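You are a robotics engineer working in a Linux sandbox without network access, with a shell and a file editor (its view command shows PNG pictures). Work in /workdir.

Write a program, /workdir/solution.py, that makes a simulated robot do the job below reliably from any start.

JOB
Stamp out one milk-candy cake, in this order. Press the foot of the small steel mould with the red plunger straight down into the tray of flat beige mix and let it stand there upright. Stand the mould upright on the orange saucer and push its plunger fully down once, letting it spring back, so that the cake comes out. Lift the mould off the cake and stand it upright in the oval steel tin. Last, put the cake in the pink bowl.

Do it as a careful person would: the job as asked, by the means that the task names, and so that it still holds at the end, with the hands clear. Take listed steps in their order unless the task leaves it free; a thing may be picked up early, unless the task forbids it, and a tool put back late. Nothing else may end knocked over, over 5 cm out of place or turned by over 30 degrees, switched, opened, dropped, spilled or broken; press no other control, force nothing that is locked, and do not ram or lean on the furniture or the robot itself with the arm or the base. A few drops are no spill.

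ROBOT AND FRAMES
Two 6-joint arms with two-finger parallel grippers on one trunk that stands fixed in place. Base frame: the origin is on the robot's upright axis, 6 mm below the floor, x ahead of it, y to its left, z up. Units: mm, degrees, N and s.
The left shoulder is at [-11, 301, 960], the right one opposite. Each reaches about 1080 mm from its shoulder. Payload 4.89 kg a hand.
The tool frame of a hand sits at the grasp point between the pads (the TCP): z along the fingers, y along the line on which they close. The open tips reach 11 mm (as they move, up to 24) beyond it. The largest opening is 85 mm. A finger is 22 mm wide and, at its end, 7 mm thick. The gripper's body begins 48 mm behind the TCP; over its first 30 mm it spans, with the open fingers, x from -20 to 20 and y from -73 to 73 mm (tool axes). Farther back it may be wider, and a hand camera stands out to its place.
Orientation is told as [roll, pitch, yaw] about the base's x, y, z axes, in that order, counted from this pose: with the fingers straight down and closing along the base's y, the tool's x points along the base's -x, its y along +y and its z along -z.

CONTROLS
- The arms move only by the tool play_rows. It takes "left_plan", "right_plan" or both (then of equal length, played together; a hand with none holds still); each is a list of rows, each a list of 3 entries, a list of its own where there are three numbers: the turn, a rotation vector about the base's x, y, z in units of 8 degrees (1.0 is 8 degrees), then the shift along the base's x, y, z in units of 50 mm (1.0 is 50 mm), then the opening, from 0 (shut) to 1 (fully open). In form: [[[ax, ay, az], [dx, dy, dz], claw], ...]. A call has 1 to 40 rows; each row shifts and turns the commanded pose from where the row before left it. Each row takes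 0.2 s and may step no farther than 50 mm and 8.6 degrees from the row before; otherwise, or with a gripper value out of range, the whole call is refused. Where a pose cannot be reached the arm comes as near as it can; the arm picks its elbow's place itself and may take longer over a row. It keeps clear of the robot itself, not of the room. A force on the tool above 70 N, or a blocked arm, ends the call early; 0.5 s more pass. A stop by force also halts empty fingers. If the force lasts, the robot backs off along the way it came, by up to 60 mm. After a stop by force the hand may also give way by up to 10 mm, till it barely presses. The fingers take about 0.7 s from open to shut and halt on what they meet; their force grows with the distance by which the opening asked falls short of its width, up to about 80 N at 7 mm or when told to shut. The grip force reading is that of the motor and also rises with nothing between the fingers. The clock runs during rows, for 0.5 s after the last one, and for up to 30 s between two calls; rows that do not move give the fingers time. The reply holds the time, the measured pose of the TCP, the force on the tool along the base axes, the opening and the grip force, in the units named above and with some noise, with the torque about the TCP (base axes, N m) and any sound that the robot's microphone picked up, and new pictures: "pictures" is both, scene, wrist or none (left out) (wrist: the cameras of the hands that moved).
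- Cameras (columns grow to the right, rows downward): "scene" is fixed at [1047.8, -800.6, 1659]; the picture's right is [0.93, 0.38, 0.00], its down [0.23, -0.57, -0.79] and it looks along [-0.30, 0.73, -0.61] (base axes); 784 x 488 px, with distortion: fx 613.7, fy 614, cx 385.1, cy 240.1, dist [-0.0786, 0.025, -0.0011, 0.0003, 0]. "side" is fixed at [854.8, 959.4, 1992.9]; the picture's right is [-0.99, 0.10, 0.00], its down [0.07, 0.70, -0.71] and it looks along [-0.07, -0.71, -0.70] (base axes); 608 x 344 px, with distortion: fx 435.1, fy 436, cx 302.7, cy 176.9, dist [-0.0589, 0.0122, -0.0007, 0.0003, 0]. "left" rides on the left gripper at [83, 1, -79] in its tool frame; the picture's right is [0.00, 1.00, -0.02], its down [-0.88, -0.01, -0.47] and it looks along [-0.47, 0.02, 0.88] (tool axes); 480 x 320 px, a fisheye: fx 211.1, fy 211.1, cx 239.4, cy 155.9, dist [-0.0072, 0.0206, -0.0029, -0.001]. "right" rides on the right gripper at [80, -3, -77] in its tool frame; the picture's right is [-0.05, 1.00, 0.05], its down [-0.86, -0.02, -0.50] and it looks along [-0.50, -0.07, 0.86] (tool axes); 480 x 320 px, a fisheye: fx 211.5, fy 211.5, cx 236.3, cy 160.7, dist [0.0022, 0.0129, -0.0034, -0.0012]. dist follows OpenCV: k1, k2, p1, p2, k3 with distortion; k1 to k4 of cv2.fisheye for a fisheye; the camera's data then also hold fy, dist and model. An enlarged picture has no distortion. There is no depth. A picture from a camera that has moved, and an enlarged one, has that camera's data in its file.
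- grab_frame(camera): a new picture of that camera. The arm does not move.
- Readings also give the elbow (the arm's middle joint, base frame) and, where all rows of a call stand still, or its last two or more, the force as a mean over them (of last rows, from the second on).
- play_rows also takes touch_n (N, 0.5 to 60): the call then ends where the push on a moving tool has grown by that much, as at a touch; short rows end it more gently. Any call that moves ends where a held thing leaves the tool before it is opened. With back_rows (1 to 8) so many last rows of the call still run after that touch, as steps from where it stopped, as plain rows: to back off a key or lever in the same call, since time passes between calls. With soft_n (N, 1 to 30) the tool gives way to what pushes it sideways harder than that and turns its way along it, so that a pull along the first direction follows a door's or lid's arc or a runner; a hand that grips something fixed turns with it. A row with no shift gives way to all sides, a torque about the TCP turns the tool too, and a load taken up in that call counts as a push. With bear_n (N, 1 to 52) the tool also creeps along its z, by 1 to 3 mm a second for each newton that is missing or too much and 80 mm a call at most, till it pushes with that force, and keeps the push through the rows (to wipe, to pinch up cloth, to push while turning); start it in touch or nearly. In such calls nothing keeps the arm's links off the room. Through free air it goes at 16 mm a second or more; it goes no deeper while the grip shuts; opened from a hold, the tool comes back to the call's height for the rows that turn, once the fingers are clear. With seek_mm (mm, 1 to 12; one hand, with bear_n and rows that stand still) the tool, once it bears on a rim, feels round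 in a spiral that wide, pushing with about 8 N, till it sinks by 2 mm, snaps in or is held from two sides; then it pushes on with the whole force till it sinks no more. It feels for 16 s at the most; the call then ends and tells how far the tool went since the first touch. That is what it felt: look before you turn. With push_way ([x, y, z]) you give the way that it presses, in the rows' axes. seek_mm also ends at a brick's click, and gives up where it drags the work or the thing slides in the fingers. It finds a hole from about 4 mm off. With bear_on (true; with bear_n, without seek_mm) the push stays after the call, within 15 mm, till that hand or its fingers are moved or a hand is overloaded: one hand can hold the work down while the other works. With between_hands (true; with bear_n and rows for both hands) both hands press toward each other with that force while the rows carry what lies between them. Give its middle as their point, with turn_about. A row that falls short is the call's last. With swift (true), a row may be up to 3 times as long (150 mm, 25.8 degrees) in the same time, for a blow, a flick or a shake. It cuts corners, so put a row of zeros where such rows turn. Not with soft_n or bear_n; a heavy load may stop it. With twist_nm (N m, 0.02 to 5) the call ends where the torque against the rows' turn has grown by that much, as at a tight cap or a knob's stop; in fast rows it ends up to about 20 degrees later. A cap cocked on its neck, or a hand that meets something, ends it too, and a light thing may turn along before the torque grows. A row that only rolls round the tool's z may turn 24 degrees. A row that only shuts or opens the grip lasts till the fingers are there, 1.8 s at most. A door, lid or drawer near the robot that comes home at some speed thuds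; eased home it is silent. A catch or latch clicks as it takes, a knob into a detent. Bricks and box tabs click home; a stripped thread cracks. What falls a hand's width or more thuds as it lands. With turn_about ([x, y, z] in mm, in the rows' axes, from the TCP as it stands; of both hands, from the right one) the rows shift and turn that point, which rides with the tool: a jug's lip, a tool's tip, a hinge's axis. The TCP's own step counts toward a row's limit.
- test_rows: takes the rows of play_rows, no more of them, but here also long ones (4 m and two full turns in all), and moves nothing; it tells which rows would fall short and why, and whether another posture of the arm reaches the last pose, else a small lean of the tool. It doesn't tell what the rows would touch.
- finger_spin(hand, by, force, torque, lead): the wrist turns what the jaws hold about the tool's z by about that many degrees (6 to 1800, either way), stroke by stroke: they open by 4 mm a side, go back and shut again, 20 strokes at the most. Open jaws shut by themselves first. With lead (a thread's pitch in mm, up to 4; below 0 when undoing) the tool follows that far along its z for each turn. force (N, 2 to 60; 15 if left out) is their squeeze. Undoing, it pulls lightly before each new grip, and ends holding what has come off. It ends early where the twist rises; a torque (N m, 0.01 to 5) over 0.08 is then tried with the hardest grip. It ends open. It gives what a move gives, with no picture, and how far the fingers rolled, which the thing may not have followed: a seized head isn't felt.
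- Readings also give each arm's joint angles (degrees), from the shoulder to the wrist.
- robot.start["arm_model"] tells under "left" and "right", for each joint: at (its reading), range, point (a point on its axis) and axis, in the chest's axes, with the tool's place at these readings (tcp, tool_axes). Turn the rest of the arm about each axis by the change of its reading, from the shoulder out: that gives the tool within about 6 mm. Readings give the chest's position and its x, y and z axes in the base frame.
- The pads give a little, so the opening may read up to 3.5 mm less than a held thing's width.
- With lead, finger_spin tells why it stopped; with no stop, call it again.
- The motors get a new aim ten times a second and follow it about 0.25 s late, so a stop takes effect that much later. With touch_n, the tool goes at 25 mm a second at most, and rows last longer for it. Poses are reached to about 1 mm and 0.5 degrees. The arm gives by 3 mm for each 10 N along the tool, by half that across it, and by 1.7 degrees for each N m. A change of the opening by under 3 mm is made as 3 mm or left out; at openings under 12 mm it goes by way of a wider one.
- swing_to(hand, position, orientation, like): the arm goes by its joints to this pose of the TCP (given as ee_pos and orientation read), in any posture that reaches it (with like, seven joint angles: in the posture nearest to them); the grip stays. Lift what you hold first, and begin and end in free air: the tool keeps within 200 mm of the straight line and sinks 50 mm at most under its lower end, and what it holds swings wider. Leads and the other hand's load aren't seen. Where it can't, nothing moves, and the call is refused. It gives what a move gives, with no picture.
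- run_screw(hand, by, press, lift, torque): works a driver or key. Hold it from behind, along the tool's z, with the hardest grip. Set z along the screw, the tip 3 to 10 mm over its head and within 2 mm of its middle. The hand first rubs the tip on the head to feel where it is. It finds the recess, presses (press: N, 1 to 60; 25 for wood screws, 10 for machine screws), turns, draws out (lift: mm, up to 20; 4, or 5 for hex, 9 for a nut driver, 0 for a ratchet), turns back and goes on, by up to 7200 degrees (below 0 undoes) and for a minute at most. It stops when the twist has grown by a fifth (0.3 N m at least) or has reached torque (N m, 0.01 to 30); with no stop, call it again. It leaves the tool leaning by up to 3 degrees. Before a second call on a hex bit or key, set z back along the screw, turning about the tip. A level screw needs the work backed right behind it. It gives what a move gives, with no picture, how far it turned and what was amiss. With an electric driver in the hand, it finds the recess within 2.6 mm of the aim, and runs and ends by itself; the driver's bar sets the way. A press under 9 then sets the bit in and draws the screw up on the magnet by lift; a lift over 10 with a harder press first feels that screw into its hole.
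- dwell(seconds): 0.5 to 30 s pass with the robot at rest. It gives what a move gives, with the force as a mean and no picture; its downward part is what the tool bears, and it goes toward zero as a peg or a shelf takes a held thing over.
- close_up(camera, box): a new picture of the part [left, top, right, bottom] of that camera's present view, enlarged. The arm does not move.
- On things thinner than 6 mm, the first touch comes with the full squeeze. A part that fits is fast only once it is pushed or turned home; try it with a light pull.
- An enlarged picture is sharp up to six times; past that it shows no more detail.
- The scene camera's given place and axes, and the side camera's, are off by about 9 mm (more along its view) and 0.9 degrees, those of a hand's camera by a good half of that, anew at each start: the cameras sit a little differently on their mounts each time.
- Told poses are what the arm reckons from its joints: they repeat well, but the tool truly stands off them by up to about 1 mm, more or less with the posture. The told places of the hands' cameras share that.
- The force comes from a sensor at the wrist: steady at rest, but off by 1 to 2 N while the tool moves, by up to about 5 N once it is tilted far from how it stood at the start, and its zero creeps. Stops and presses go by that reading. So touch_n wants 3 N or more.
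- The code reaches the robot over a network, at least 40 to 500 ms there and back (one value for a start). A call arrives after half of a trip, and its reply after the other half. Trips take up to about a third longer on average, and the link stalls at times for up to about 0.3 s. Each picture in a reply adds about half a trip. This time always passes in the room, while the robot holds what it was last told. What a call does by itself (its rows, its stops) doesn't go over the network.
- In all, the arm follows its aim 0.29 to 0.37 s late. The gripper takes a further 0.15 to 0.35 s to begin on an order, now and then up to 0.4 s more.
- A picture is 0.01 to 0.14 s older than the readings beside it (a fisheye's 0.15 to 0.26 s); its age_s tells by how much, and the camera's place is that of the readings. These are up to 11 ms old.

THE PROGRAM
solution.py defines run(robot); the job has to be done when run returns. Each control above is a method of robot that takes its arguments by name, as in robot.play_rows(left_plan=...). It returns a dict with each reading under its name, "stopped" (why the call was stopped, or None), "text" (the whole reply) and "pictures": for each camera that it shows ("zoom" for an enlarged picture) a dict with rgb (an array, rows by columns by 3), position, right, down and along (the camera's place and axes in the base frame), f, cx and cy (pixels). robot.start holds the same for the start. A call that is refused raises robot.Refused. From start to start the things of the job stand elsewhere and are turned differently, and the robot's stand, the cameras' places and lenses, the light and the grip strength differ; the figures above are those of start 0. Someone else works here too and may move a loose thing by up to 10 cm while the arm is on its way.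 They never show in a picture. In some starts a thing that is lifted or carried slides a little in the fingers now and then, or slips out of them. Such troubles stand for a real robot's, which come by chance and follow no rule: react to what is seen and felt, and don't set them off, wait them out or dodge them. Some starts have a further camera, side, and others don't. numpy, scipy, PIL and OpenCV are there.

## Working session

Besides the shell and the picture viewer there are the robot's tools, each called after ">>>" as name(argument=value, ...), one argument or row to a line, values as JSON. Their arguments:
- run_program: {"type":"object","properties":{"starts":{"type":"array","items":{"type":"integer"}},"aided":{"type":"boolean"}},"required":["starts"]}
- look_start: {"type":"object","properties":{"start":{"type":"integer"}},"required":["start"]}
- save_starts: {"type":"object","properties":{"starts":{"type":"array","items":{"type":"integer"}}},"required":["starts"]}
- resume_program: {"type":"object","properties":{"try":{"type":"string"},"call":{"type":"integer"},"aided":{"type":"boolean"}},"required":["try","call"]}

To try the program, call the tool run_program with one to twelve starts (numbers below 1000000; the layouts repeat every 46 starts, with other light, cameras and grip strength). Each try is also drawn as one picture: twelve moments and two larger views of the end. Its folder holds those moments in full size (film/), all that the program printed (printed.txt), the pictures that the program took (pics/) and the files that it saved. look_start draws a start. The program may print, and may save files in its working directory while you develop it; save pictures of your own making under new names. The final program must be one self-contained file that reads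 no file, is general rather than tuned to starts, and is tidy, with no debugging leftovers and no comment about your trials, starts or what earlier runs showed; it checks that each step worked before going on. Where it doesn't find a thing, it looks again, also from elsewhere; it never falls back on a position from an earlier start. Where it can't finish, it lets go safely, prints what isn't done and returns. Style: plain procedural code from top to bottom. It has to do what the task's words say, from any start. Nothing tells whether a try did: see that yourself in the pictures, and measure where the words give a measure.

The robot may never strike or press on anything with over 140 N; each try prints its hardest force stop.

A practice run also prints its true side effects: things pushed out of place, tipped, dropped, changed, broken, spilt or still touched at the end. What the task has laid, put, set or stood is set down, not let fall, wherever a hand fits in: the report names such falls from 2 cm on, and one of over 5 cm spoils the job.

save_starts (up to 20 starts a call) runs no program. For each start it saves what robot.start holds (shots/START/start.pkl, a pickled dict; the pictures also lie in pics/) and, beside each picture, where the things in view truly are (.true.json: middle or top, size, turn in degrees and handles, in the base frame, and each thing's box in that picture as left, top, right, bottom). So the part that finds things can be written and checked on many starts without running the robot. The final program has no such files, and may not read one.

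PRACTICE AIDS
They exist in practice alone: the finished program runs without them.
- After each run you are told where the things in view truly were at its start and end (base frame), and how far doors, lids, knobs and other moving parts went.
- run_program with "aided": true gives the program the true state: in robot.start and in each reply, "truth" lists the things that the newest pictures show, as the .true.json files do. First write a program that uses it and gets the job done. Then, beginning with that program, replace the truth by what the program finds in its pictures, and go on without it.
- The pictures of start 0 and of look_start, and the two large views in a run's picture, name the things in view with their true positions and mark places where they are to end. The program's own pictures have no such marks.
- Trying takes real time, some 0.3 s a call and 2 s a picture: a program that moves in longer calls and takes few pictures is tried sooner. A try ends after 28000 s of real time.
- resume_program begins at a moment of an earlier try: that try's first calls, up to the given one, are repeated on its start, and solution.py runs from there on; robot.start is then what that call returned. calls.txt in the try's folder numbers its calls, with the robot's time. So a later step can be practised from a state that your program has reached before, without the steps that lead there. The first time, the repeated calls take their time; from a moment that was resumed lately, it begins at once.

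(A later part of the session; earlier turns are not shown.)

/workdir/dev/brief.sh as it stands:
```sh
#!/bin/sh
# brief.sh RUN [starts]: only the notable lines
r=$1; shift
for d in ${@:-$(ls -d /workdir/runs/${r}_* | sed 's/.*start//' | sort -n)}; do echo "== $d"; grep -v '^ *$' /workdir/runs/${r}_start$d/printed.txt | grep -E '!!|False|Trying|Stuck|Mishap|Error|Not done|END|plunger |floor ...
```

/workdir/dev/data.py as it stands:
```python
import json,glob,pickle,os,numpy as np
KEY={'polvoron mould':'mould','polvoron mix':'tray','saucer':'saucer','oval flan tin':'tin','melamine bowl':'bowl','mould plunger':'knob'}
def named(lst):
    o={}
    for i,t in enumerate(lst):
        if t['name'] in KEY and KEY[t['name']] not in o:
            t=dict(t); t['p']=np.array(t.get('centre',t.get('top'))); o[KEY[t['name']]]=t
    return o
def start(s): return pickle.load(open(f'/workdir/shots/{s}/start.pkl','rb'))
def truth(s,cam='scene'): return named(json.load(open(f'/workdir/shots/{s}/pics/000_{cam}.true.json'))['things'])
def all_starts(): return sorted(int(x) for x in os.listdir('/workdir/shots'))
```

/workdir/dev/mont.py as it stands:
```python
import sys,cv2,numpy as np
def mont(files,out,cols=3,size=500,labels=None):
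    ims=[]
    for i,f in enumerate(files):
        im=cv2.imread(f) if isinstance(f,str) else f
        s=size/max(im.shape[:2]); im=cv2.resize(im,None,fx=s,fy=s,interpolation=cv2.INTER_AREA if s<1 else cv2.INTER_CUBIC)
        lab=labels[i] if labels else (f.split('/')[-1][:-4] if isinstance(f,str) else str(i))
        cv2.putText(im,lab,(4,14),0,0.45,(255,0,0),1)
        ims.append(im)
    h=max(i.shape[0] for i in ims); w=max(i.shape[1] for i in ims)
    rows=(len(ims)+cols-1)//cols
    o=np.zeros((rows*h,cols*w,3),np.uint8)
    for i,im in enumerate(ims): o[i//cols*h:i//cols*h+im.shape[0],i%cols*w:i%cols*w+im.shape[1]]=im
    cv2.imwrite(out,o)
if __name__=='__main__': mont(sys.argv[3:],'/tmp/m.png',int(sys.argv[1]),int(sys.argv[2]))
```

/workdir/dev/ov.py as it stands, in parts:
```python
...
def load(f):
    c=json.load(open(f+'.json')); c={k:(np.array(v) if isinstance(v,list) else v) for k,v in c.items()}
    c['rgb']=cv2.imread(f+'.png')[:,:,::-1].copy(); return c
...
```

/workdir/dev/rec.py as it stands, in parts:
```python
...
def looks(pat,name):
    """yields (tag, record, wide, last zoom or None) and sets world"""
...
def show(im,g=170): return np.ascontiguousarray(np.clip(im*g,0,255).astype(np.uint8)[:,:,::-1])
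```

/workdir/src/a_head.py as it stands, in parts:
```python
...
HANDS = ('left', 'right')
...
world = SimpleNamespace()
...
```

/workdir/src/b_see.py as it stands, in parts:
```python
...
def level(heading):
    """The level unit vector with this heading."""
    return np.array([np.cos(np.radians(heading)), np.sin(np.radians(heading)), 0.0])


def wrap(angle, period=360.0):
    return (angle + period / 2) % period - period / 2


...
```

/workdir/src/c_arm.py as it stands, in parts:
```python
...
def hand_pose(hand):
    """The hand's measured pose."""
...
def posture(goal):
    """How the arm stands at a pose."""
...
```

>>> run_program(
  starts=[3,6,7,25,11,12,13,14,15,16,18,19],
  aided=true,
)

```text
start 3: the program ran to its end; ended at 274 s after 155 calls; force stops 0; side effects: none; picture: runs/014_start3/film.png
truly, at the start (base frame, mm): polvoron mould middle [761.0, -18.0, 973.0], turned -8.0 degrees; polvoron mix top [749.0, 203.0, 946.0], turned 173.0 degrees; saucer middle [862.0, 568.0, 937.0], turned 128.0 degrees; mould plunger middle [761.0, -18.0, 1037.0], slid to -0.0 (shut 0.0, open 13.0); oval flan tin middle [735.0, -233.0, 947.0], turned -10.0 degrees; melamine bowl middle [911.0, 146.0, 958.0], turned 171.0 degrees
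truly, at the end (base frame, mm): polvoron mould middle [734.0, -233.0, 977.0], turned -20.0 degrees; polvoron mix top [749.0, 203.0, 946.0], turned 173.0 degrees; saucer middle [862.0, 568.0, 937.0], turned 128.0 degrees; mould plunger middle [734.0, -233.0, 1041.0], slid to -0.0 (shut 0.0, open 13.0); oval flan tin middle [735.0, -233.0, 947.0], turned -10.0 degrees; melamine bowl middle [911.0, 146.0, 958.0], turned 171.0 degrees
truly, parts that move: mould plunger slides from 0 (shut) to 13 (open) mm: -0 at the start, -0 to 12.6 on the way, -0 at the end; bowl cabinet right drawer slides from 0 (shut) to 344 (open) mm: 0 at the start, 0 to 0 on the way, 0 at the end; bowl cabinet left drawer slides from 0 (shut) to 344 (open) mm: 0 at the start, 0 to 0 on the way, 0 at the end; baking cabinet right drawer slides from 0 (shut) to 344 (open) mm: 0 at the start, 0 to 0 on the way, 0 at the end; sealer time dial turns from 0 (shut) to 240 (open) degrees: 0 at the start, 0 to 0 on the way, 0 at the end; baking cabinet left drawer slides from 0 (shut) to 344 (open) mm: 59.9 at the start, 59.9 to 59.9 on the way, 59.9 at the end; ice crusher crank turns from 0 (shut) to 360 (open) degrees: 0 at the start, 0 to 0 on the way, 0 at the end

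start 6: the program ran to its end; ended at 317 s after 163 calls; force stops 0; side effects: none; picture: runs/014_start6/film.png
truly, at the start (base frame, mm): polvoron mould middle [929.0, -421.0, 966.0], turned -43.0 degrees; polvoron mix top [775.0, -100.0, 939.0], turned -162.0 degrees; saucer middle [831.0, 276.0, 931.0], turned -161.0 degrees; mould plunger middle [929.0, -421.0, 1030.0], slid to -0.0 (shut 0.0, open 13.0); oval flan tin middle [767.0, -397.0, 940.0], turned -120.0 degrees; melamine bowl middle [1017.0, -138.0, 950.0], turned -99.0 degrees
truly, at the end (base frame, mm): polvoron mould middle [766.0, -394.0, 970.0], turned -35.0 degrees; polvoron mix top [775.0, -100.0, 939.0], turned -162.0 degrees; saucer middle [831.0, 276.0, 931.0], turned -161.0 degrees; mould plunger middle [766.0, -394.0, 1034.0], slid to -0.0 (shut 0.0, open 13.0); oval flan tin middle [767.0, -397.0, 940.0], turned -120.0 degrees; melamine bowl middle [1018.0, -138.0, 950.0], turned -99.0 degrees
truly, parts that move: mould plunger slides from 0 (shut) to 13 (open) mm: -0 at the start, -0 to 12.6 on the way, -0 at the end; ice crusher crank turns from 0 (shut) to 360 (open) degrees: 0 at the start, 0 to 0 on the way, 0 at the end; bowl cabinet right drawer slides from 0 (shut) to 344 (open) mm: 0 at the start, 0 to 0 on the way, 0 at the end; ice crusher lid turns from 0 (shut) to 110 (open) degrees: -0 at the start, -0 to -0 on the way, -0 at the end; bowl cabinet left drawer slides from 0 (shut) to 344 (open) mm: 32 at the start, 32 to 32 on the way, 32 at the end; baking cabinet right drawer slides from 0 (shut) to 344 (open) mm: 0 at the start, 0 to 0 on the way, 0 at the end; sealer time dial turns from 0 (shut) to 240 (open) degrees: 0 at the start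, 0 to 0 on the way, 0 at the end; baking cabinet left drawer slides from 0 (shut) to 344 (open) mm: 0 at the start, 0 to 0 on the way, 0 at the end

start 7: the program ran to its end; ended at 269 s after 164 calls; force stops 0; side effects: none; picture: runs/014_start7/film.png
truly, at the start (base frame, mm): polvoron mould middle [637.0, -203.0, 883.0], turned 171.0 degrees; polvoron mix top [691.0, 119.0, 859.0], turned -169.0 degrees; saucer middle [648.0, 269.0, 850.0], turned -73.0 degrees; mould plunger middle [637.0, -203.0, 942.0], slid to -0.0 (shut 0.0, open 12.0); oval flan tin middle [732.0, -327.0, 859.0], turned 68.0 degrees; melamine bowl middle [927.0, 81.0, 869.0], turned -13.0 degrees; tray of polvoron mix middle [691.0, 119.0, 856.0], turned -169.0 degrees; saucer middle [834.0, 248.0, 850.0], turned -180.0 degrees
truly, at the end (base frame, mm): polvoron mould middle [732.0, -325.0, 887.0], turned 153.0 degrees; polvoron mix top [691.0, 119.0, 859.0], turned -169.0 degrees; saucer middle [648.0, 269.0, 850.0], turned -73.0 degrees; mould plunger middle [732.0, -325.0, 946.0], slid to -0.0 (shut 0.0, open 12.0); oval flan tin middle [732.0, -327.0, 859.0], turned 68.0 degrees; melamine bowl middle [950.0, 23.0, 869.0], turned -13.0 degrees
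truly, parts that move: mould plunger slides from 0 (shut) to 12 (open) mm: -0 at the start, -0 to 11.6 on the way, -0 at the end; bowl cabinet right drawer slides from 0 (shut) to 316 (open) mm: 0 at the start, 0 to 0 on the way, 0 at the end; ice crusher lid turns from 0 (shut) to 110 (open) degrees: -0 at the start, -0 to -0 on the way, -0 at the end; bowl cabinet left drawer slides from 0 (shut) to 316 (open) mm: 0 at the start, 0 to 0 on the way, 0 at the end; baking cabinet right drawer slides from 0 (shut) to 316 (open) mm: 0 at the start, 0 to 0 on the way, 0 at the end; ice crusher crank turns from 0 (shut) to 360 (open) degrees: 0 at the start, 0 to 0 on the way, 0 at the end

start 25: the program ran to its end; ended at 360 s after 169 calls; force stops 0; side effects: none; picture: runs/014_start25/film.png
truly, at the start (base frame, mm): polvoron mould middle [838.0, -165.0, 973.0], turned -149.0 degrees; polvoron mix top [851.0, 26.0, 946.0], turned 163.0 degrees; saucer middle [822.0, 385.0, 937.0], turned 78.0 degrees; mould plunger middle [838.0, -165.0, 1037.0], slid to -0.0 (shut 0.0, open 13.0); oval flan tin middle [792.0, -358.0, 947.0], turned 79.0 degrees; melamine bowl middle [1012.0, -25.0, 957.0], turned 166.0 degrees
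truly, at the end (base frame, mm): polvoron mould middle [793.0, -357.0, 977.0], turned -51.0 degrees; polvoron mix top [851.0, 26.0, 946.0], turned 163.0 degrees; saucer middle [821.0, 385.0, 937.0], turned 78.0 degrees; mould plunger middle [793.0, -357.0, 1042.0], slid to -0.0 (shut 0.0, open 13.0); oval flan tin middle [792.0, -358.0, 947.0], turned 80.0 degrees; melamine bowl middle [1012.0, -25.0, 957.0], turned 166.0 degrees
truly, parts that move: mould plunger slides from 0 (shut) to 13 (open) mm: -0 at the start, -0 to 12.7 on the way, -0 at the end; bowl cabinet left drawer slides from 0 (shut) to 347 (open) mm: 0 at the start, 0 to 0 on the way, 0 at the end; bowl cabinet right drawer slides from 0 (shut) to 347 (open) mm: 0 at the start, 0 to 0 on the way, 0 at the end; ice crusher lid turns from 0 (shut) to 110 (open) degrees: -0 at the start, -0 to -0 on the way, -0 at the end; ice crusher crank turns from 0 (shut) to 360 (open) degrees: 0 at the start, 0 to 0 on the way, 0 at the end; baking cabinet right drawer slides from 0 (shut) to 347 (open) mm: 33.5 at the start, 33.5 to 33.5 on the way, 33.5 at the end; sealer time dial turns from 0 (shut) to 240 (open) degrees: 0 at the start, 0 to 0 on the way, 0 at the end; baking cabinet left drawer slides from 0 (shut) to 347 (open) mm: 0 at the start, 0 to 0 on the way, 0 at the end

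start 11: the program ran to its end; ended at 312 s after 162 calls; force stops 0; side effects: none; picture: runs/014_start11/film.png
truly, at the start (base frame, mm): polvoron mould middle [783.0, 157.0, 891.0], turned 133.0 degrees; polvoron mix top [707.0, 385.0, 867.0], turned -124.0 degrees; saucer middle [481.0, 442.0, 859.0], turned -106.0 degrees; mould plunger middle [783.0, 157.0, 951.0], slid to -0.0 (shut 0.0, open 12.0); oval flan tin middle [949.0, 46.0, 867.0], turned -65.0 degrees; melamine bowl middle [855.0, 529.0, 877.0], turned 14.0 degrees; saucer middle [701.0, 593.0, 859.0], turned -131.0 degrees; tray of polvoron mix middle [707.0, 385.0, 865.0], turned -124.0 degrees
truly, at the end (base frame, mm): polvoron mould middle [964.0, 38.0, 895.0], turned 128.0 degrees; polvoron mix top [707.0, 385.0, 867.0], turned -124.0 degrees; saucer middle [482.0, 442.0, 859.0], turned -106.0 degrees; mould plunger middle [964.0, 38.0, 955.0], slid to -0.0 (shut 0.0, open 12.0); oval flan tin middle [949.0, 46.0, 867.0], turned -65.0 degrees; melamine bowl middle [900.0, 486.0, 877.0], turned 14.0 degrees
truly, parts that move: mould plunger slides from 0 (shut) to 12 (open) mm: -0 at the start, -0 to 11.7 on the way, -0 at the end; bowl cabinet left drawer slides from 0 (shut) to 319 (open) mm: 0 at the start, 0 to 0 on the way, 0 at the end; ice crusher lid turns from 0 (shut) to 110 (open) degrees: -0 at the start, -0 to -0 on the way, -0 at the end; bowl cabinet right drawer slides from 0 (shut) to 319 (open) mm: 0 at the start, 0 to 0 on the way, 0 at the end; ice crusher crank turns from 0 (shut) to 360 (open) degrees: 0 at the start, 0 to 0 on the way, 0 at the end; baking cabinet right drawer slides from 0 (shut) to 319 (open) mm: 0 at the start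, 0 to 0 on the way, 0 at the end

start 12: the program ran to its end; ended at 316 s after 161 calls; force stops 0; side effects: none; picture: runs/014_start12/film.png
truly, at the start (base frame, mm): polvoron mould middle [830.0, -83.0, 892.0], turned -32.0 degrees; polvoron mix top [788.0, 97.0, 867.0], turned 167.0 degrees; saucer middle [680.0, 383.0, 859.0], turned 154.0 degrees; mould plunger middle [830.0, -83.0, 951.0], slid to -0.0 (shut 0.0, open 12.0); oval flan tin middle [707.0, -149.0, 868.0], turned 105.0 degrees; melamine bowl middle [956.0, 92.0, 878.0], turned -156.0 degrees
truly, at the end (base frame, mm): polvoron mould middle [705.0, -148.0, 896.0], turned -6.0 degrees; polvoron mix top [788.0, 97.0, 867.0], turned 167.0 degrees; saucer middle [680.0, 383.0, 859.0], turned 154.0 degrees; mould plunger middle [705.0, -148.0, 955.0], slid to -0.0 (shut 0.0, open 12.0); oval flan tin middle [707.0, -149.0, 868.0], turned 105.0 degrees; melamine bowl middle [956.0, 92.0, 878.0], turned -156.0 degrees
truly, parts that move: mould plunger slides from 0 (shut) to 12 (open) mm: -0 at the start, -0 to 11.6 on the way, -0 at the end; bowl cabinet left drawer slides from 0 (shut) to 317 (open) mm: 0 at the start, 0 to 0 on the way, 0 at the end; bowl cabinet right drawer slides from 0 (shut) to 317 (open) mm: 0 at the start, 0 to 0 on the way, 0 at the end; ice crusher crank turns from 0 (shut) to 360 (open) degrees: 0 at the start, 0 to 0 on the way, 0 at the end; baking cabinet right drawer slides from 0 (shut) to 317 (open) mm: 0 at the start, 0 to 0 on the way, 0 at the end; sealer time dial turns from 0 (shut) to 240 (open) degrees: 0 at the start, 0 to 0 on the way, 0 at the end; baking cabinet left drawer slides from 0 (shut) to 317 (open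) mm: 60.5 at the start, 60.5 to 60.5 on the way, 60.5 at the end; ice crusher lid turns from 0 (shut) to 110 (open) degrees: -0 at the start, -0 to -0 on the way, -0 at the end

start 13: the program ran to its end; ended at 281 s after 122 calls; force stops 0; side effects: polvoron mould tipped; picture: runs/014_start13/film.png
truly, at the start (base frame, mm): polvoron mould middle [822.0, -152.0, 986.0], turned 134.0 degrees; polvoron mix top [904.0, 270.0, 959.0], turned 177.0 degrees; saucer middle [684.0, 364.0, 950.0], turned 77.0 degrees; mould plunger middle [822.0, -152.0, 1051.0], slid to -0.0 (shut 0.0, open 13.0); oval flan tin middle [896.0, 39.0, 959.0], turned -131.0 degrees; melamine bowl middle [1083.0, 257.0, 970.0], turned -158.0 degrees
truly, at the end (base frame, mm): polvoron mould middle [1009.0, 213.0, 983.0], turned 41.0 degrees; polvoron mix top [904.0, 270.0, 959.0], turned 177.0 degrees; saucer middle [684.0, 364.0, 950.0], turned 77.0 degrees; mould plunger middle [1040.0, 164.0, 952.0], slid to -0.0 (shut 0.0, open 13.0); oval flan tin middle [896.0, 39.0, 959.0], turned -131.0 degrees; melamine bowl middle [1089.0, 258.0, 970.0], turned -157.0 degrees
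truly, parts that move: mould plunger slides from 0 (shut) to 13 (open) mm: -0 at the start, -0 to -0 on the way, -0 at the end; bowl cabinet right drawer slides from 0 (shut) to 351 (open) mm: 44.4 at the start, 44.4 to 44.4 on the way, 44.4 at the end; ice crusher lid turns from 0 (shut) to 110 (open) degrees: -0 at the start, -0 to -0 on the way, -0 at the end; ice crusher crank turns from 0 (shut) to 360 (open) degrees: 0 at the start, 0 to 0 on the way, 0 at the end; bowl cabinet left drawer slides from 0 (shut) to 351 (open) mm: 0 at the start, 0 to 0 on the way, 0 at the end

start 14: the program ran to its end; ended at 255 s after 157 calls; force stops 0; side effects: none; picture: runs/014_start14/film.png
truly, at the start (base frame, mm): polvoron mould middle [640.0, -134.0, 877.0], turned -6.0 degrees; polvoron mix top [734.0, 91.0, 853.0], turned 174.0 degrees; saucer middle [629.0, 302.0, 845.0], turned 8.0 degrees; mould plunger middle [640.0, -134.0, 935.0], slid to -0.0 (shut 0.0, open 11.0); oval flan tin middle [771.0, -391.0, 854.0], turned -74.0 degrees; melamine bowl middle [897.0, 89.0, 863.0], turned 167.0 degrees; garlic clove middle [872.0, -291.0, 843.0], turned -29.0 degrees; drinking glass middle [911.0, -403.0, 875.0], turned -143.0 degrees; garlic clove middle [867.0, -172.0, 843.0], turned -44.0 degrees; garlic clove middle [932.0, -274.0, 843.0], turned -38.0 degrees
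truly, at the end (base frame, mm): polvoron mould middle [771.0, -390.0, 881.0], turned -23.0 degrees; polvoron mix top [734.0, 91.0, 853.0], turned 174.0 degrees; saucer middle [628.0, 302.0, 845.0], turned 8.0 degrees; mould plunger middle [771.0, -390.0, 939.0], slid to -0.0 (shut 0.0, open 11.0); oval flan tin middle [771.0, -391.0, 854.0], turned -74.0 degrees; melamine bowl middle [897.0, 89.0, 863.0], turned 167.0 degrees
truly, parts that move: mould plunger slides from 0 (shut) to 11 (open) mm: -0 at the start, -0 to 11.5 on the way, -0 at the end; bowl cabinet right drawer slides from 0 (shut) to 313 (open) mm: 0 at the start, 0 to 0 on the way, 0 at the end; bowl cabinet left drawer slides from 0 (shut) to 313 (open) mm: 0 at the start, 0 to 0 on the way, 0 at the end; ice crusher crank turns from 0 (shut) to 360 (open) degrees: 0 at the start, 0 to 0 on the way, 0 at the end; ice crusher lid turns from 0 (shut) to 110 (open) degrees: -0 at the start, -0 to -0 on the way, -0 at the end; baking cabinet right drawer slides from 0 (shut) to 313 (open) mm: 0 at the start, 0 to 0 on the way, 0 at the end

start 15: the program ran to its end; ended at 268 s after 154 calls; force stops 0; side effects: none; picture: runs/014_start15/film.png
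truly, at the start (base frame, mm): polvoron mould middle [705.0, 183.0, 900.0], turned 120.0 degrees; polvoron mix top [678.0, 357.0, 875.0], turned -161.0 degrees; saucer middle [712.0, 783.0, 867.0], turned 29.0 degrees; mould plunger middle [705.0, 183.0, 959.0], slid to -0.0 (shut 0.0, open 12.0); oval flan tin middle [822.0, -2.0, 876.0], turned 69.0 degrees; melamine bowl middle [985.0, 380.0, 886.0], turned 17.0 degrees
truly, at the end (base frame, mm): polvoron mould middle [826.0, -1.0, 904.0], turned 91.0 degrees; polvoron mix top [678.0, 357.0, 875.0], turned -161.0 degrees; saucer middle [712.0, 783.0, 867.0], turned 29.0 degrees; mould plunger middle [826.0, -1.0, 963.0], slid to -0.0 (shut 0.0, open 12.0); oval flan tin middle [822.0, -2.0, 876.0], turned 69.0 degrees; melamine bowl middle [985.0, 380.0, 886.0], turned 17.0 degrees
truly, parts that move: mould plunger slides from 0 (shut) to 12 (open) mm: -0 at the start, -0 to 11.7 on the way, -0 at the end; bowl cabinet left drawer slides from 0 (shut) to 320 (open) mm: 0 at the start, 0 to 0 on the way, 0 at the end; bowl cabinet right drawer slides from 0 (shut) to 320 (open) mm: 0 at the start, 0 to 0 on the way, 0 at the end; ice crusher lid turns from 0 (shut) to 110 (open) degrees: -0 at the start, -0 to -0 on the way, -0 at the end; baking cabinet right drawer slides from 0 (shut) to 320 (open) mm: 39.6 at the start, 39.6 to 39.6 on the way, 39.6 at the end; sealer time dial turns from 0 (shut) to 240 (open) degrees: 0 at the start, 0 to 0 on the way, 0 at the end; baking cabinet left drawer slides from 0 (shut) to 320 (open) mm: 0 at the start, 0 to 0 on the way, 0 at the end; ice crusher crank turns from 0 (shut) to 360 (open) degrees: 0 at the start, 0 to 0 on the way, 0 at the end

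start 16: the program ran to its end; ended at 288 s after 159 calls; force stops 0; side effects: none; picture: runs/014_start16/film.png
truly, at the start (base frame, mm): polvoron mould middle [1020.0, -801.0, 870.0], turned -108.0 degrees; polvoron mix top [896.0, -503.0, 847.0], turned -123.0 degrees; saucer middle [604.0, -380.0, 839.0], turned -19.0 degrees; mould plunger middle [1020.0, -801.0, 928.0], slid to -0.0 (shut 0.0, open 11.0); oval flan tin middle [1064.0, -684.0, 847.0], turned 163.0 degrees; melamine bowl middle [1033.0, -394.0, 857.0], turned -123.0 degrees; sealer arm middle [663.0, 123.0, 1015.0], turned to -0.0 degrees (shut 0.0, open 50.0); impulse sealer middle [666.0, 50.0, 873.0], turned -43.0 degrees; sealer time dial middle [735.0, -56.0, 866.0], turned to 0.0 degrees (shut 0.0, open 240.0); lined paper pouch middle [747.0, -171.0, 831.0], its own corners [[664.0, -191.0, 831.0], [733.0, -254.0, 831.0], [829.0, -151.0, 831.0], [760.0, -87.0, 831.0]], 100% lying open
truly, at the end (base frame, mm): polvoron mould middle [1064.0, -685.0, 874.0], turned -31.0 degrees; polvoron mix top [896.0, -503.0, 847.0], turned -123.0 degrees; saucer middle [604.0, -380.0, 839.0], turned -19.0 degrees; mould plunger middle [1064.0, -685.0, 931.0], slid to -0.0 (shut 0.0, open 11.0); oval flan tin middle [1064.0, -684.0, 847.0], turned 163.0 degrees; melamine bowl middle [1033.0, -394.0, 857.0], turned -123.0 degrees; floor fan vanes middle [459.0, 726.0, 938.0], turned to 0.0 degrees (shut 0.0, open 180.0)
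truly, parts that move: mould plunger slides from 0 (shut) to 11 (open) mm: -0 at the start, -0 to 11.3 on the way, -0 at the end; sealer arm turns from 0 (shut) to 50 (open) degrees: -0 at the start, -0 to -0 on the way, -0 at the end; sealer time dial turns from 0 (shut) to 240 (open) degrees: 0 at the start, 0 to 0 on the way, 0 at the end; floor fan vanes turns from 0 (shut) to 180 (open) degrees: 0 at the start, 0 to 0 on the way, 0 at the end; ice crusher lid turns from 0 (shut) to 110 (open) degrees: -0 at the start, -0 to -0 on the way, -0 at the end; bowl cabinet right drawer slides from 0 (shut) to 307 (open) mm: 0 at the start, 0 to 0 on the way, 0 at the end; bowl cabinet left drawer slides from 0 (shut) to 307 (open) mm: 0 at the start, 0 to 0 on the way, 0 at the end; ice crusher crank turns from 0 (shut) to 360 (open) degrees: 0 at the start, 0 to 0 on the way, 0 at the end

start 18: the program ran to its end; ended at 290 s after 163 calls; force stops 0; side effects: none; picture: runs/014_start18/film.png
truly, at the start (base frame, mm): polvoron mould middle [837.0, -123.0, 844.0], turned -87.0 degrees; polvoron mix top [749.0, 166.0, 821.0], turned -163.0 degrees; saucer middle [661.0, 454.0, 813.0], turned -114.0 degrees; mould plunger middle [837.0, -123.0, 900.0], slid to -0.0 (shut 0.0, open 11.0); oval flan tin middle [693.0, -265.0, 821.0], turned 41.0 degrees; melamine bowl middle [938.0, 149.0, 831.0], turned 166.0 degrees; tray of polvoron mix middle [749.0, 166.0, 819.0], turned -163.0 degrees; ice block middle [880.0, -43.0, 825.0], turned -128.0 degrees; garlic clove middle [892.0, -229.0, 811.0], turned -101.0 degrees
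truly, at the end (base frame, mm): polvoron mould middle [693.0, -267.0, 848.0], turned -113.0 degrees; polvoron mix top [749.0, 166.0, 821.0], turned -163.0 degrees; saucer middle [661.0, 454.0, 813.0], turned -114.0 degrees; mould plunger middle [693.0, -267.0, 904.0], slid to -0.0 (shut 0.0, open 11.0); oval flan tin middle [693.0, -265.0, 821.0], turned 41.0 degrees; melamine bowl middle [938.0, 149.0, 831.0], turned 166.0 degrees
truly, parts that move: mould plunger slides from 0 (shut) to 11 (open) mm: -0 at the start, -0 to 11.1 on the way, -0 at the end; ice crusher crank turns from 0 (shut) to 360 (open) degrees: 0 at the start, 0 to 0 on the way, 0 at the end; bowl cabinet right drawer slides from 0 (shut) to 302 (open) mm: 0 at the start, 0 to 0 on the way, 0 at the end; bowl cabinet left drawer slides from 0 (shut) to 302 (open) mm: 0 at the start, 0 to 0 on the way, 0 at the end; ice crusher lid turns from 0 (shut) to 110 (open) degrees: -0 at the start, -0 to -0 on the way, -0 at the end; baking cabinet right drawer slides from 0 (shut) to 302 (open) mm: 0 at the start, 0 to 0 on the way, 0 at the end; sealer time dial turns from 0 (shut) to 240 (open) degrees: 0 at the start, 0 to 0 on the way, 0 at the end; baking cabinet left drawer slides from 0 (shut) to 302 (open) mm: 48.9 at the start, 48.9 to 48.9 on the way, 48.9 at the end

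start 19: the program ran to its end; ended at 197 s after 103 calls; force stops 0; side effects: polvoron mould tipped; picture: runs/014_start19/film.png
truly, at the start (base frame, mm): polvoron mould middle [818.0, 473.0, 995.0], turned 60.0 degrees; polvoron mix top [469.0, 708.0, 968.0], turned -134.0 degrees; saucer middle [191.0, 945.0, 959.0], turned 161.0 degrees; mould plunger middle [818.0, 473.0, 1061.0], slid to -0.0 (shut 0.0, open 13.0); oval flan tin middle [867.0, 305.0, 969.0], turned -13.0 degrees; melamine bowl middle [617.0, 820.0, 979.0], turned -145.0 degrees; tray of polvoron mix middle [469.0, 708.0, 966.0], turned -134.0 degrees
truly, at the end (base frame, mm): polvoron mould middle [444.0, 798.0, 991.0], turned -12.0 degrees; polvoron mix top [468.0, 709.0, 968.0], turned -134.0 degrees; saucer middle [191.0, 945.0, 959.0], turned 161.0 degrees; mould plunger middle [382.0, 811.0, 973.0], slid to -0.0 (shut 0.0, open 13.0); oval flan tin middle [867.0, 305.0, 969.0], turned -13.0 degrees; melamine bowl middle [617.0, 820.0, 979.0], turned -145.0 degrees; tray of polvoron mix middle [468.0, 709.0, 966.0], turned -134.0 degrees
truly, parts that move: mould plunger slides from 0 (shut) to 13 (open) mm: -0 at the start, -0 to -0 on the way, -0 at the end; bowl cabinet right drawer slides from 0 (shut) to 354 (open) mm: 0 at the start, 0 to 0 on the way, 0 at the end; ice crusher lid turns from 0 (shut) to 110 (open) degrees: -0 at the start, -0 to -0 on the way, -0 at the end; ice crusher crank turns from 0 (shut) to 360 (open) degrees: 0 at the start, 0 to 0 on the way, 0 at the end; bowl cabinet left drawer slides from 0 (shut) to 354 (open) mm: 0 at the start, 0 to 0 on the way, 0 at the end
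```

```bash
cd /workdir; sh dev/brief.sh 014 | cut -c1-130
```

```text
== 3
plunger False [ 8.  10.  11.6 12.5 12.6 12.7] 12.8 [-0.7, 0.4, 13.7]
floor [-0.2 -0.5 -1.3] [-1.4, 0.0, 1.6]
release left 25.0 25.0 [4.  0.6 1.6]
release at [-0.8 -0.2  1.6] [-1.7, -0.7, 3.3] False
END calls 155 pics 62 t 274.1 scale 1.004 counter 926.6 {'left': array([-5. , -1.9, -5.3])} cpu 17
== 6
plunger False [9.3 9.6 9.8] 12.8 [1.3, -1.2, 8.0]
floor [ 0.1 -0.3  0.3] [-0.5, 2.8, 0.7]
release right 42.5 35.0 [12.  -0.7  4.7]
release at [-0.3  0.2  0.1] [0.1, 1.8, 1.2] False
END calls 163 pics 63 t 316.9 scale 1.005 counter 917.8 {'right': array([3.2, 3.5, 3.6]), 'left': array([ 7. , -0.1, -9.3])} cpu 1
== 7
plunger False [ 7.6  9.3 11.5 12.7 12.9 13. ] 11.6 [-0.3, -0.6, 6.3]
floor [ 0.  -0.1 -3.2] [-0.4, 0.5, 0.9]
  !! bowl moved [927.  81. 869.] -> [950.  23. 869.] tilt 0 calls 143..145
release left 25.0 25.0 [ 8.  -0.5  2. ]
release at [ 0.2 -0.3 -0.2] [-0.5, 0.3, 0.3] False
END calls 164 pics 66 t 268.8 scale 0.916 counter 842.9 {'right': array([-3.7, -1. , -1. ]), 'left': array([ 2.7, -1. , -3.1])} cp
== 11
plunger False [ 7.8  9.5 11.1 12.7 12.8 13. ] 11.8 [-2.1, -0.2, 12.0]
floor [ 0.   0.7 -3.2] [0.1, -0.3, -0.1]
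  !! bowl moved [855. 529. 877.] -> [900. 486. 877.] tilt 0 calls 141..143
release left 25.0 22.5 [7.2 3.5 2.3]
release at [-0.1 -0.  -0.2] [-1.0, 1.3, 0.4] False
END calls 162 pics 66 t 311.7 scale 0.927 counter 850.4 {'left': array([ 0.2, -2.8, -8.6])} cpu 22
== 12
plunger False [ 6.1  7.1  8.7 10.  11.4 11.6 11.6] 11.7 [1.2, 1.0, 13.2]
floor [ 0.1  0.2 -3. ] [-0.6, 0.9, -0.3]
release left 25.0 22.5 [4.  0.1 2.3]
release at [ 0.2 -0.5  0.2] [-0.1, 0.5, 0.1] False
END calls 161 pics 64 t 316.3 scale 0.922 counter 850.6 {'right': array([ 3. , -0.6, -2.1]), 'left': array([-4.6,  2.2,  8.2])} cp
== 13
Trying again, because stopped in row 8 (left hand): the held thing left the tool; the commanded pose is now the measured one
  !! bowl moved [1083.  257.  970.] -> [1089.  258.  970.] tilt 0 calls 49..53
   54 look l mould False sw340 t25 h341
   59 look l mould False sw38 t45 h341
Not done: pressing the mould into the mix, standing it on the saucer, pushing its plunger, standing it in the tin, putting the cak
END calls 122 pics 54 t 281.2 scale 1.025 counter 938.8 {'right': array([1. , 3.3, 2.7]), 'left': array([-3.8,  0.2,  5.5])} cpu 1
   failed looks: 12
== 14
plunger False [ 3.9  5.4  6.2  7.6  8.7 10.2 10.7 10.8 10.9] 11.5 [-0.6, 0.7, 20.8]
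floor [-0.2 -0.1 -2.2] [1.0, -0.6, -0.3]
release left 25.0 20.0 [0. 0. 3.]
release at [ 0.  -0.2  0. ] [0.7, -0.8, -0.9] False
END calls 157 pics 63 t 254.5 scale 0.905 counter 836.1 {'right': array([-3.2,  1.4,  0.1]), 'left': array([-2.5, -2. , 10.2])} cp
== 15
plunger False [ 8.   9.9 11.9 12.5 12.7 12.8] 11.8 [-0.1, 0.2, 9.1]
floor [ 0.4 -0.  -3.1] [0.7, 0.1, 1.2]
release left 25.0 22.5 [3.8 1.3 2.3]
release at [-0.2  0.3  0.3] [-1.2, -0.5, -1.2] False
END calls 154 pics 62 t 267.9 scale 0.931 counter 859.2 {'left': array([-2.5,  1.2, -0.3])} cpu 17
== 16
plunger False [ 4.9  6.1  7.9  9.2 10.5 10.6 10.7] 11.3 [-3.5, -0.5, 19.1]
floor [ 0.6 -0.1 -1.4] [-1.3, 1.1, 0.3]
release right 25.0 22.5 [ 3.8 -1.3  2.3]
release at [ 0.6 -0.   0.9] [-1.2, 0.8, 0.1] False
END calls 159 pics 62 t 287.6 scale 0.890 counter 829.5 {'right': array([-2.5, -4.5, -1.3])} cpu 17
== 18
plunger False [ 7.7  9.8 10.8 11.  11.2] 11.2 [-0.1, 1.4, 11.6]
floor [-0.2 -0.1 -1.7] [0.0, 0.4, 0.8]
release left 25.0 20.0 [7.9 1.3 3.6]
release at [ 0.1  0.1 -0. ] [-0.1, 0.3, 0.4] False
END calls 163 pics 64 t 289.8 scale 0.883 counter 803.7 {'right': array([-1.5, -1.2,  4.1]), 'left': array([-0.1, -1.3,  6.5])} cp
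== 19
Trying again, because stopped in row 8 (left hand): the held thing left the tool; the commanded pose is now the measured one
   46 look l mould False sw86 t25 h333
   49 look l mould False sw38 t25 h333
Not done: pressing the mould into the mix, standing it on the saucer, pushing its plunger, standing it in the tin, putting the cak
END calls 103 pics 55 t 197.1 scale 1.028 counter 947.2 {'left': array([-2.8,  5.6,  7.2]), 'right': array([ 3.4, -0.1,  3.8])} cp
   failed looks: 12
== 25
plunger False [ 9.1 11.4 12.3 12.5 12.7] 12.8 [1.6, -3.0, 10.7]
floor [ 0.2 -0.  -1.8] [1.6, -3.1, 0.4]
release left 42.5 42.5 [ 5.1 -3.4 16.1]
release at [-1.1 -0.3 -0.1] [1.5, -3.4, -0.2] False
END calls 169 pics 64 t 359.4 scale 1.008 counter 927.1 {'right': array([-6.7,  2.4, 10.2]), 'left': array([-6.8,  0.7,  3.6])} cp
```

```bash
cd /workdir; for s in 13 19; do echo == $s; grep -v '^ *$' runs/014_start$s/printed.txt | sed -n '/pick_mould tray/,$p' | head -12 | cut -c1-150; grep -B6 -A2 'left the tool' runs/014_start$s/moves.txt | sed 's/ q\[[^]]*\]//' | cut -c1-250; done; python3 - <<'EOF'
import pickle,sys
from types import SimpleNamespace
for s in (13,19):
    L=pickle.load(open(f'/workdir/runs/014_start{s}/looks.pkl','rb'))[-1]
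    print(L['truth']['mould'],L['truth']['knob'],L['counter'])
EOF
cat > /tmp/t.py <<'EOF'
exec(open('/workdir/dev/rec.py').read())
ims=[];lab=[]
for r in ('014_start13','014_start19'):
  n=0
  for tag,L,wide,zoom in looks(r,'mould'):
    if L['ok'] or n>1: continue
    n+=1
    ims.append(show(wide['rgb'])); lab.append(tag)
    ims.append(show((zoom or wide)['rgb'])); lab.append(tag)
mont(ims,'/tmp/m.png',4,350,lab)
EOF
python3 /tmp/t.py
```

```text
== 13
[33 t58] pick_mould tray
   39 look l mould True sw334 t45 h171 [ 820.8 -153.2  938.8] yaw 133 sc 0.42 sz 0.000 d 2.2 kz 0.2 | err [-1.2 -1.2] -1.2 yaw -1 tilt 0
   42 look l mould True sw336 t45 h104 [ 821.3 -153.   938.8] yaw 134 sc 0.49 sz 0.000 d 0.5 kz -0.1 | err [-0.7 -1. ] -1.2 yaw 0 tilt 0
[47 t89] set_mould left tray 10
   49 look l tray True sw346 t45 h170 [904.7 268.8 957.7] yaw 176 sc 0.67 sz 1.000 d 5.0 | err [ 0.7 -1.2] 17.7 yaw -1 tilt 0
Trying again, because stopped in row 8 (left hand): the held thing left the tool; the commanded pose is now the measured one
[51 t97] find mould
  !! bowl moved [1083.  257.  970.] -> [1089.  258.  970.] tilt 0 calls 49..53
   54 look l mould False sw340 t25 h341
   59 look l mould False sw38 t45 h341
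   67 look l mould False sw26 t45 h341
   73 look l mould False sw328 t45 h342
40 t77.9 left n6 [782.0, -112.4, 1043.0] [0.5, 44.9, 132.9] F[1.4, -0.8, 0.7] w48.5 gf0.0 None []
43 t82.1 left n4 [813.8, -145.2, 997.3] [-0.2, 45.0, 132.9] F[1.4, -0.8, 1.2] w48.5 gf0.0 None []
44 t84.2 left n4 [813.8, -145.1, 997.3] [-0.2, 45.0, 132.9] F[1.3, -0.8, 1.2] w19.2 gf30.4 None []
46 t86.8 left n8 [814.4, -145.4, 1027.4] [-0.2, 44.9, 132.9] F[0.9, -0.8, 0.2] w19.2 gf30.5 None []
47 t89.2 left n8 [814.0, -145.3, 1109.0] [-0.2, 44.9, 132.9] F[1.2, -0.6, 0.4] w19.2 gf30.8 None []
48 t92.3 left n12 [790.2, 128.9, 1109.2] [0.3, 45.4, 157.4] F[1.4, -2.7, 0.5] w19.2 gf30.8 None []
50 t94.6 left n8 [894.3, 271.6, 1108.4] [0.2, 45.0, 167.8] F[1.3, -3.5, 1.0] w0.0 gf20.4 stopped in row 8 (left hand): the held thing left the tool; the commanded pose is now the measured one []
51 t97.0 left n4 [894.3, 271.4, 1107.9] [0.2, 45.0, 167.8] F[1.3, -3.6, 0.8] w48.5 gf0.1 None []
52 t99.2 left n7 [833.4, 291.7, 1279.9] [-0.2, 25.1, 163.1] F[0.6, -2.0, 0.0] w48.5 gf0.1 None []
== 19
[28 t50] pick_mould tray
   31 look l mould True sw66 t45 h170 [817.8 472.7 947.2] yaw 62 sc 0.41 sz 0.000 d 0.6 kz 1.3 | err [-0.2 -0.3] -1.8 yaw 2 tilt 0
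   34 look l mould True sw61 t45 h105 [818.6 472.1 947.2] yaw 61 sc 0.41 sz 0.000 d 0.9 kz 0.4 | err [ 0.6 -0.9] -1.8 yaw 1 tilt 0
[39 t69] set_mould left tray 10
   41 look l tray True sw75 t45 h170 [466.2 707.8 966.2] yaw 48 sc 0.69 sz 1.000 d 2.8 | err [-2.8 -0.2] 17.2 yaw 2 tilt 0
Trying again, because stopped in row 8 (left hand): the held thing left the tool; the commanded pose is now the measured one
[43 t77] find mould
   46 look l mould False sw86 t25 h333
   49 look l mould False sw38 t25 h333
   54 look l mould False sw74 t25 h333
   57 look l mould False sw110 t25 h332
   61 look l mould False sw74 t25 h333
32 t56.1 left n6 [789.3, 423.5, 1051.9] [-0.1, 45.2, -120.0] F[0.9, -0.2, -2.0] w48.4 gf0.1 None []
35 t60.8 left n4 [812.9, 462.8, 1005.4] [-0.1, 45.2, -120.0] F[1.0, 0.5, -2.0] w48.4 gf0.1 None []
36 t63.1 left n4 [813.0, 462.7, 1005.6] [0.0, 44.9, -120.0] F[1.2, 0.3, -1.8] w19.2 gf50.4 None []
38 t66.2 left n9 [813.0, 463.0, 1035.5] [0.0, 44.8, -120.0] F[0.6, 0.2, -2.7] w19.2 gf49.9 None []
39 t68.7 left n8 [813.2, 463.2, 1117.0] [0.0, 44.8, -120.0] F[0.4, -0.1, -2.7] w19.2 gf49.7 None []
40 t71.8 left n11 [610.7, 601.8, 1117.5] [-0.1, 45.2, -89.6] F[1.4, -1.4, -2.2] w19.2 gf49.0 None []
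42 t74.7 left n8 [468.2, 697.3, 1116.9] [0.2, 45.1, -74.3] F[1.4, -0.6, -1.1] w0.0 gf32.9 stopped in row 8 (left hand): the held thing left the tool; the commanded pose is now the measured one []
43 t77.0 left n4 [468.3, 697.2, 1116.9] [0.2, 45.1, -74.3] F[1.5, -0.6, -1.2] w48.4 gf0.0 None []
44 t79.1 left n6 [503.7, 645.0, 1280.0] [-0.1, 25.0, -63.4] F[1.3, -0.3, -0.7] w48.4 gf0.0 None []
{'name': 'polvoron mould', 'centre': [1009.0, 213.0, 983.0], 'size': [60.0, 43.0, 91.0], 'yaw': 41.0, 'tilt': 118, 'foot_top_z': [935.0, 1031.0], 'p': array([1009.,  213.,  983.]), 'call': 116, 'held': False} {'name': 'mould plunger', 'centre': [1040.0, 164.0, 952.0], 'handles': [[1042.0, 161.0, 950.0]], 'moves': 'slides', 'axis': [-0.47, 0.75, 0.46], 'now': -0.0, 'shut_open': [0.0, 13.0], 'p': array([1040.,  164.,  952.]), 'call': 116, 'held': False} 938.7630500455721
{'name': 'polvoron mould', 'centre': [444.0, 798.0, 991.0], 'size': [60.0, 44.0, 92.0], 'yaw': -12.0, 'tilt': 106, 'foot_top_z': [949.0, 1033.0], 'p': array([444., 798., 991.]), 'call': 93, 'held': False} {'name': 'mould plunger', 'centre': [382.0, 811.0, 973.0], 'handles': [[378.0, 812.0, 972.0]], 'moves': 'slides', 'axis': [0.94, -0.19, 0.27], 'now': -0.0, 'shut_open': [0.0, 13.0], 'p': array([382., 811., 973.]), 'call': 93, 'held': False} 947.1855100996029
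```

View /tmp/m.png

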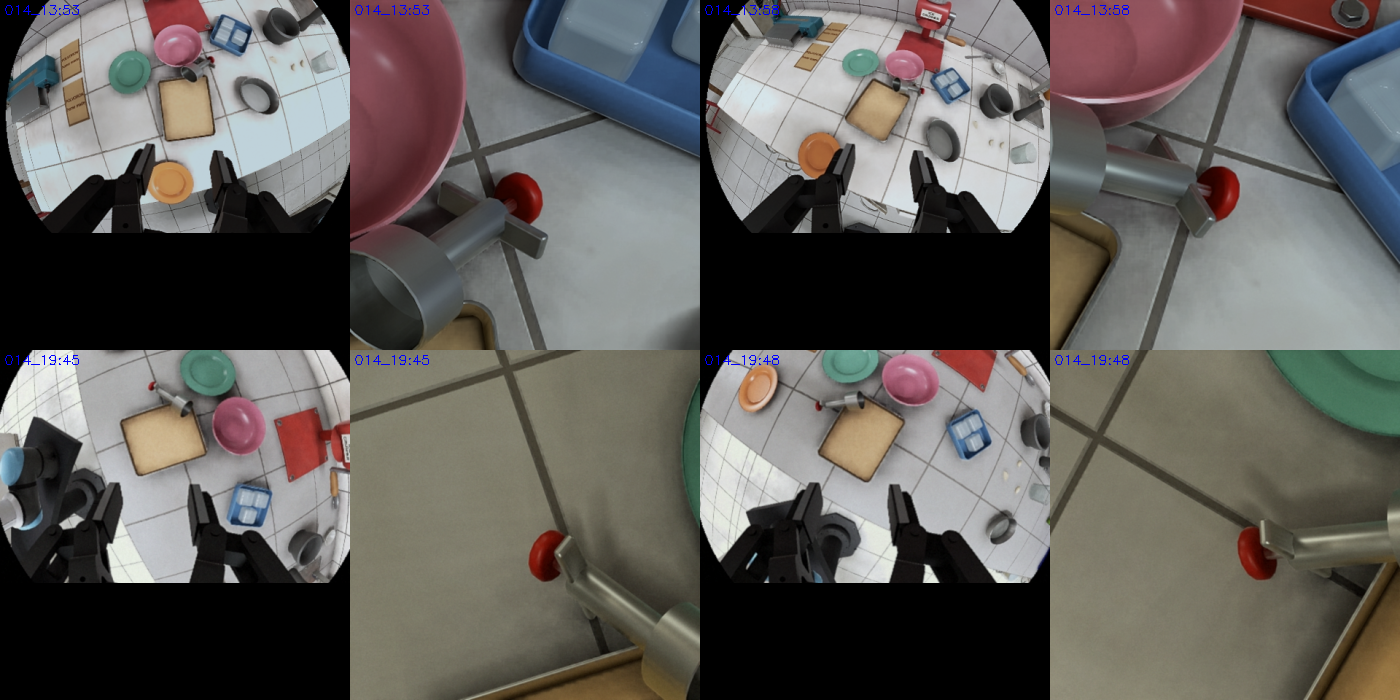

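```bash
cd /workdir
cat > /tmp/t.py <<'EOF'
exec(open('/workdir/dev/rec.py').read())
import re
d=start(0); world.base={h:np.add(d['chest position'],d['arm_model'][h]['point'][0]) for h in HANDS}; print(world.base, d['arm_model']['left']['range'])
E=[]
for f in glob.glob('/workdir/runs/014_*/moves.txt'):
    for l in open(f):
        h=l.split()[2]; v=[eval(x) for x in re.findall(r'\[[-0-9., ]+\]',l)[:4]]
        world.reading={h+'_ee_pos':v[0],h+'_orientation':v[1]}; p=hand_pose(h); sw=posture(p).swing
        g=np.degrees(np.arctan2(level(sw)[1]*level(p.tilt)[0],level(sw)[0]))
        E.append((wrap(g-180-v[3][6]),wrap(g-180+v[3][6])))
print(np.abs(E).max(0),np.abs(E).mean(0))
EOF
python3 /tmp/t.py; ls runs/014_start7/film/; python3 - <<'EOF'
import cv2,glob,sys
sys.path.insert(0,'/workdir/dev')
from mont import mont
fs=sorted(glob.glob('/workdir/runs/014_start7/film/*'))
ims=[cv2.imread(f) for f in fs[4:10]]
print(ims[0].shape)
mont([i[60:380,200:560] for i in ims],'/tmp/m.png',3,460)
EOF
```

```text
{'left': array([ 60.2, 420. , 960.2]), 'right': array([  60.2, -420. ,  960.2])} [[-170.0, 170.0], [-95.0, 112.0], [0.0, 0.0], [2.0, 164.0], [-66.0, 273.0], [-170.0, 170.0], [-175.0, 175.0]]
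[177.3 175.5] [19.7 32.6]
00_0s.png
01_8s.png
02_19s.png
03_36s.png
04_53s.png
05_77s.png
06_99s.png
07_126s.png
08_154s.png
09_190s.png
10_236s.png
11_269s.png
(400, 640, 3)
```

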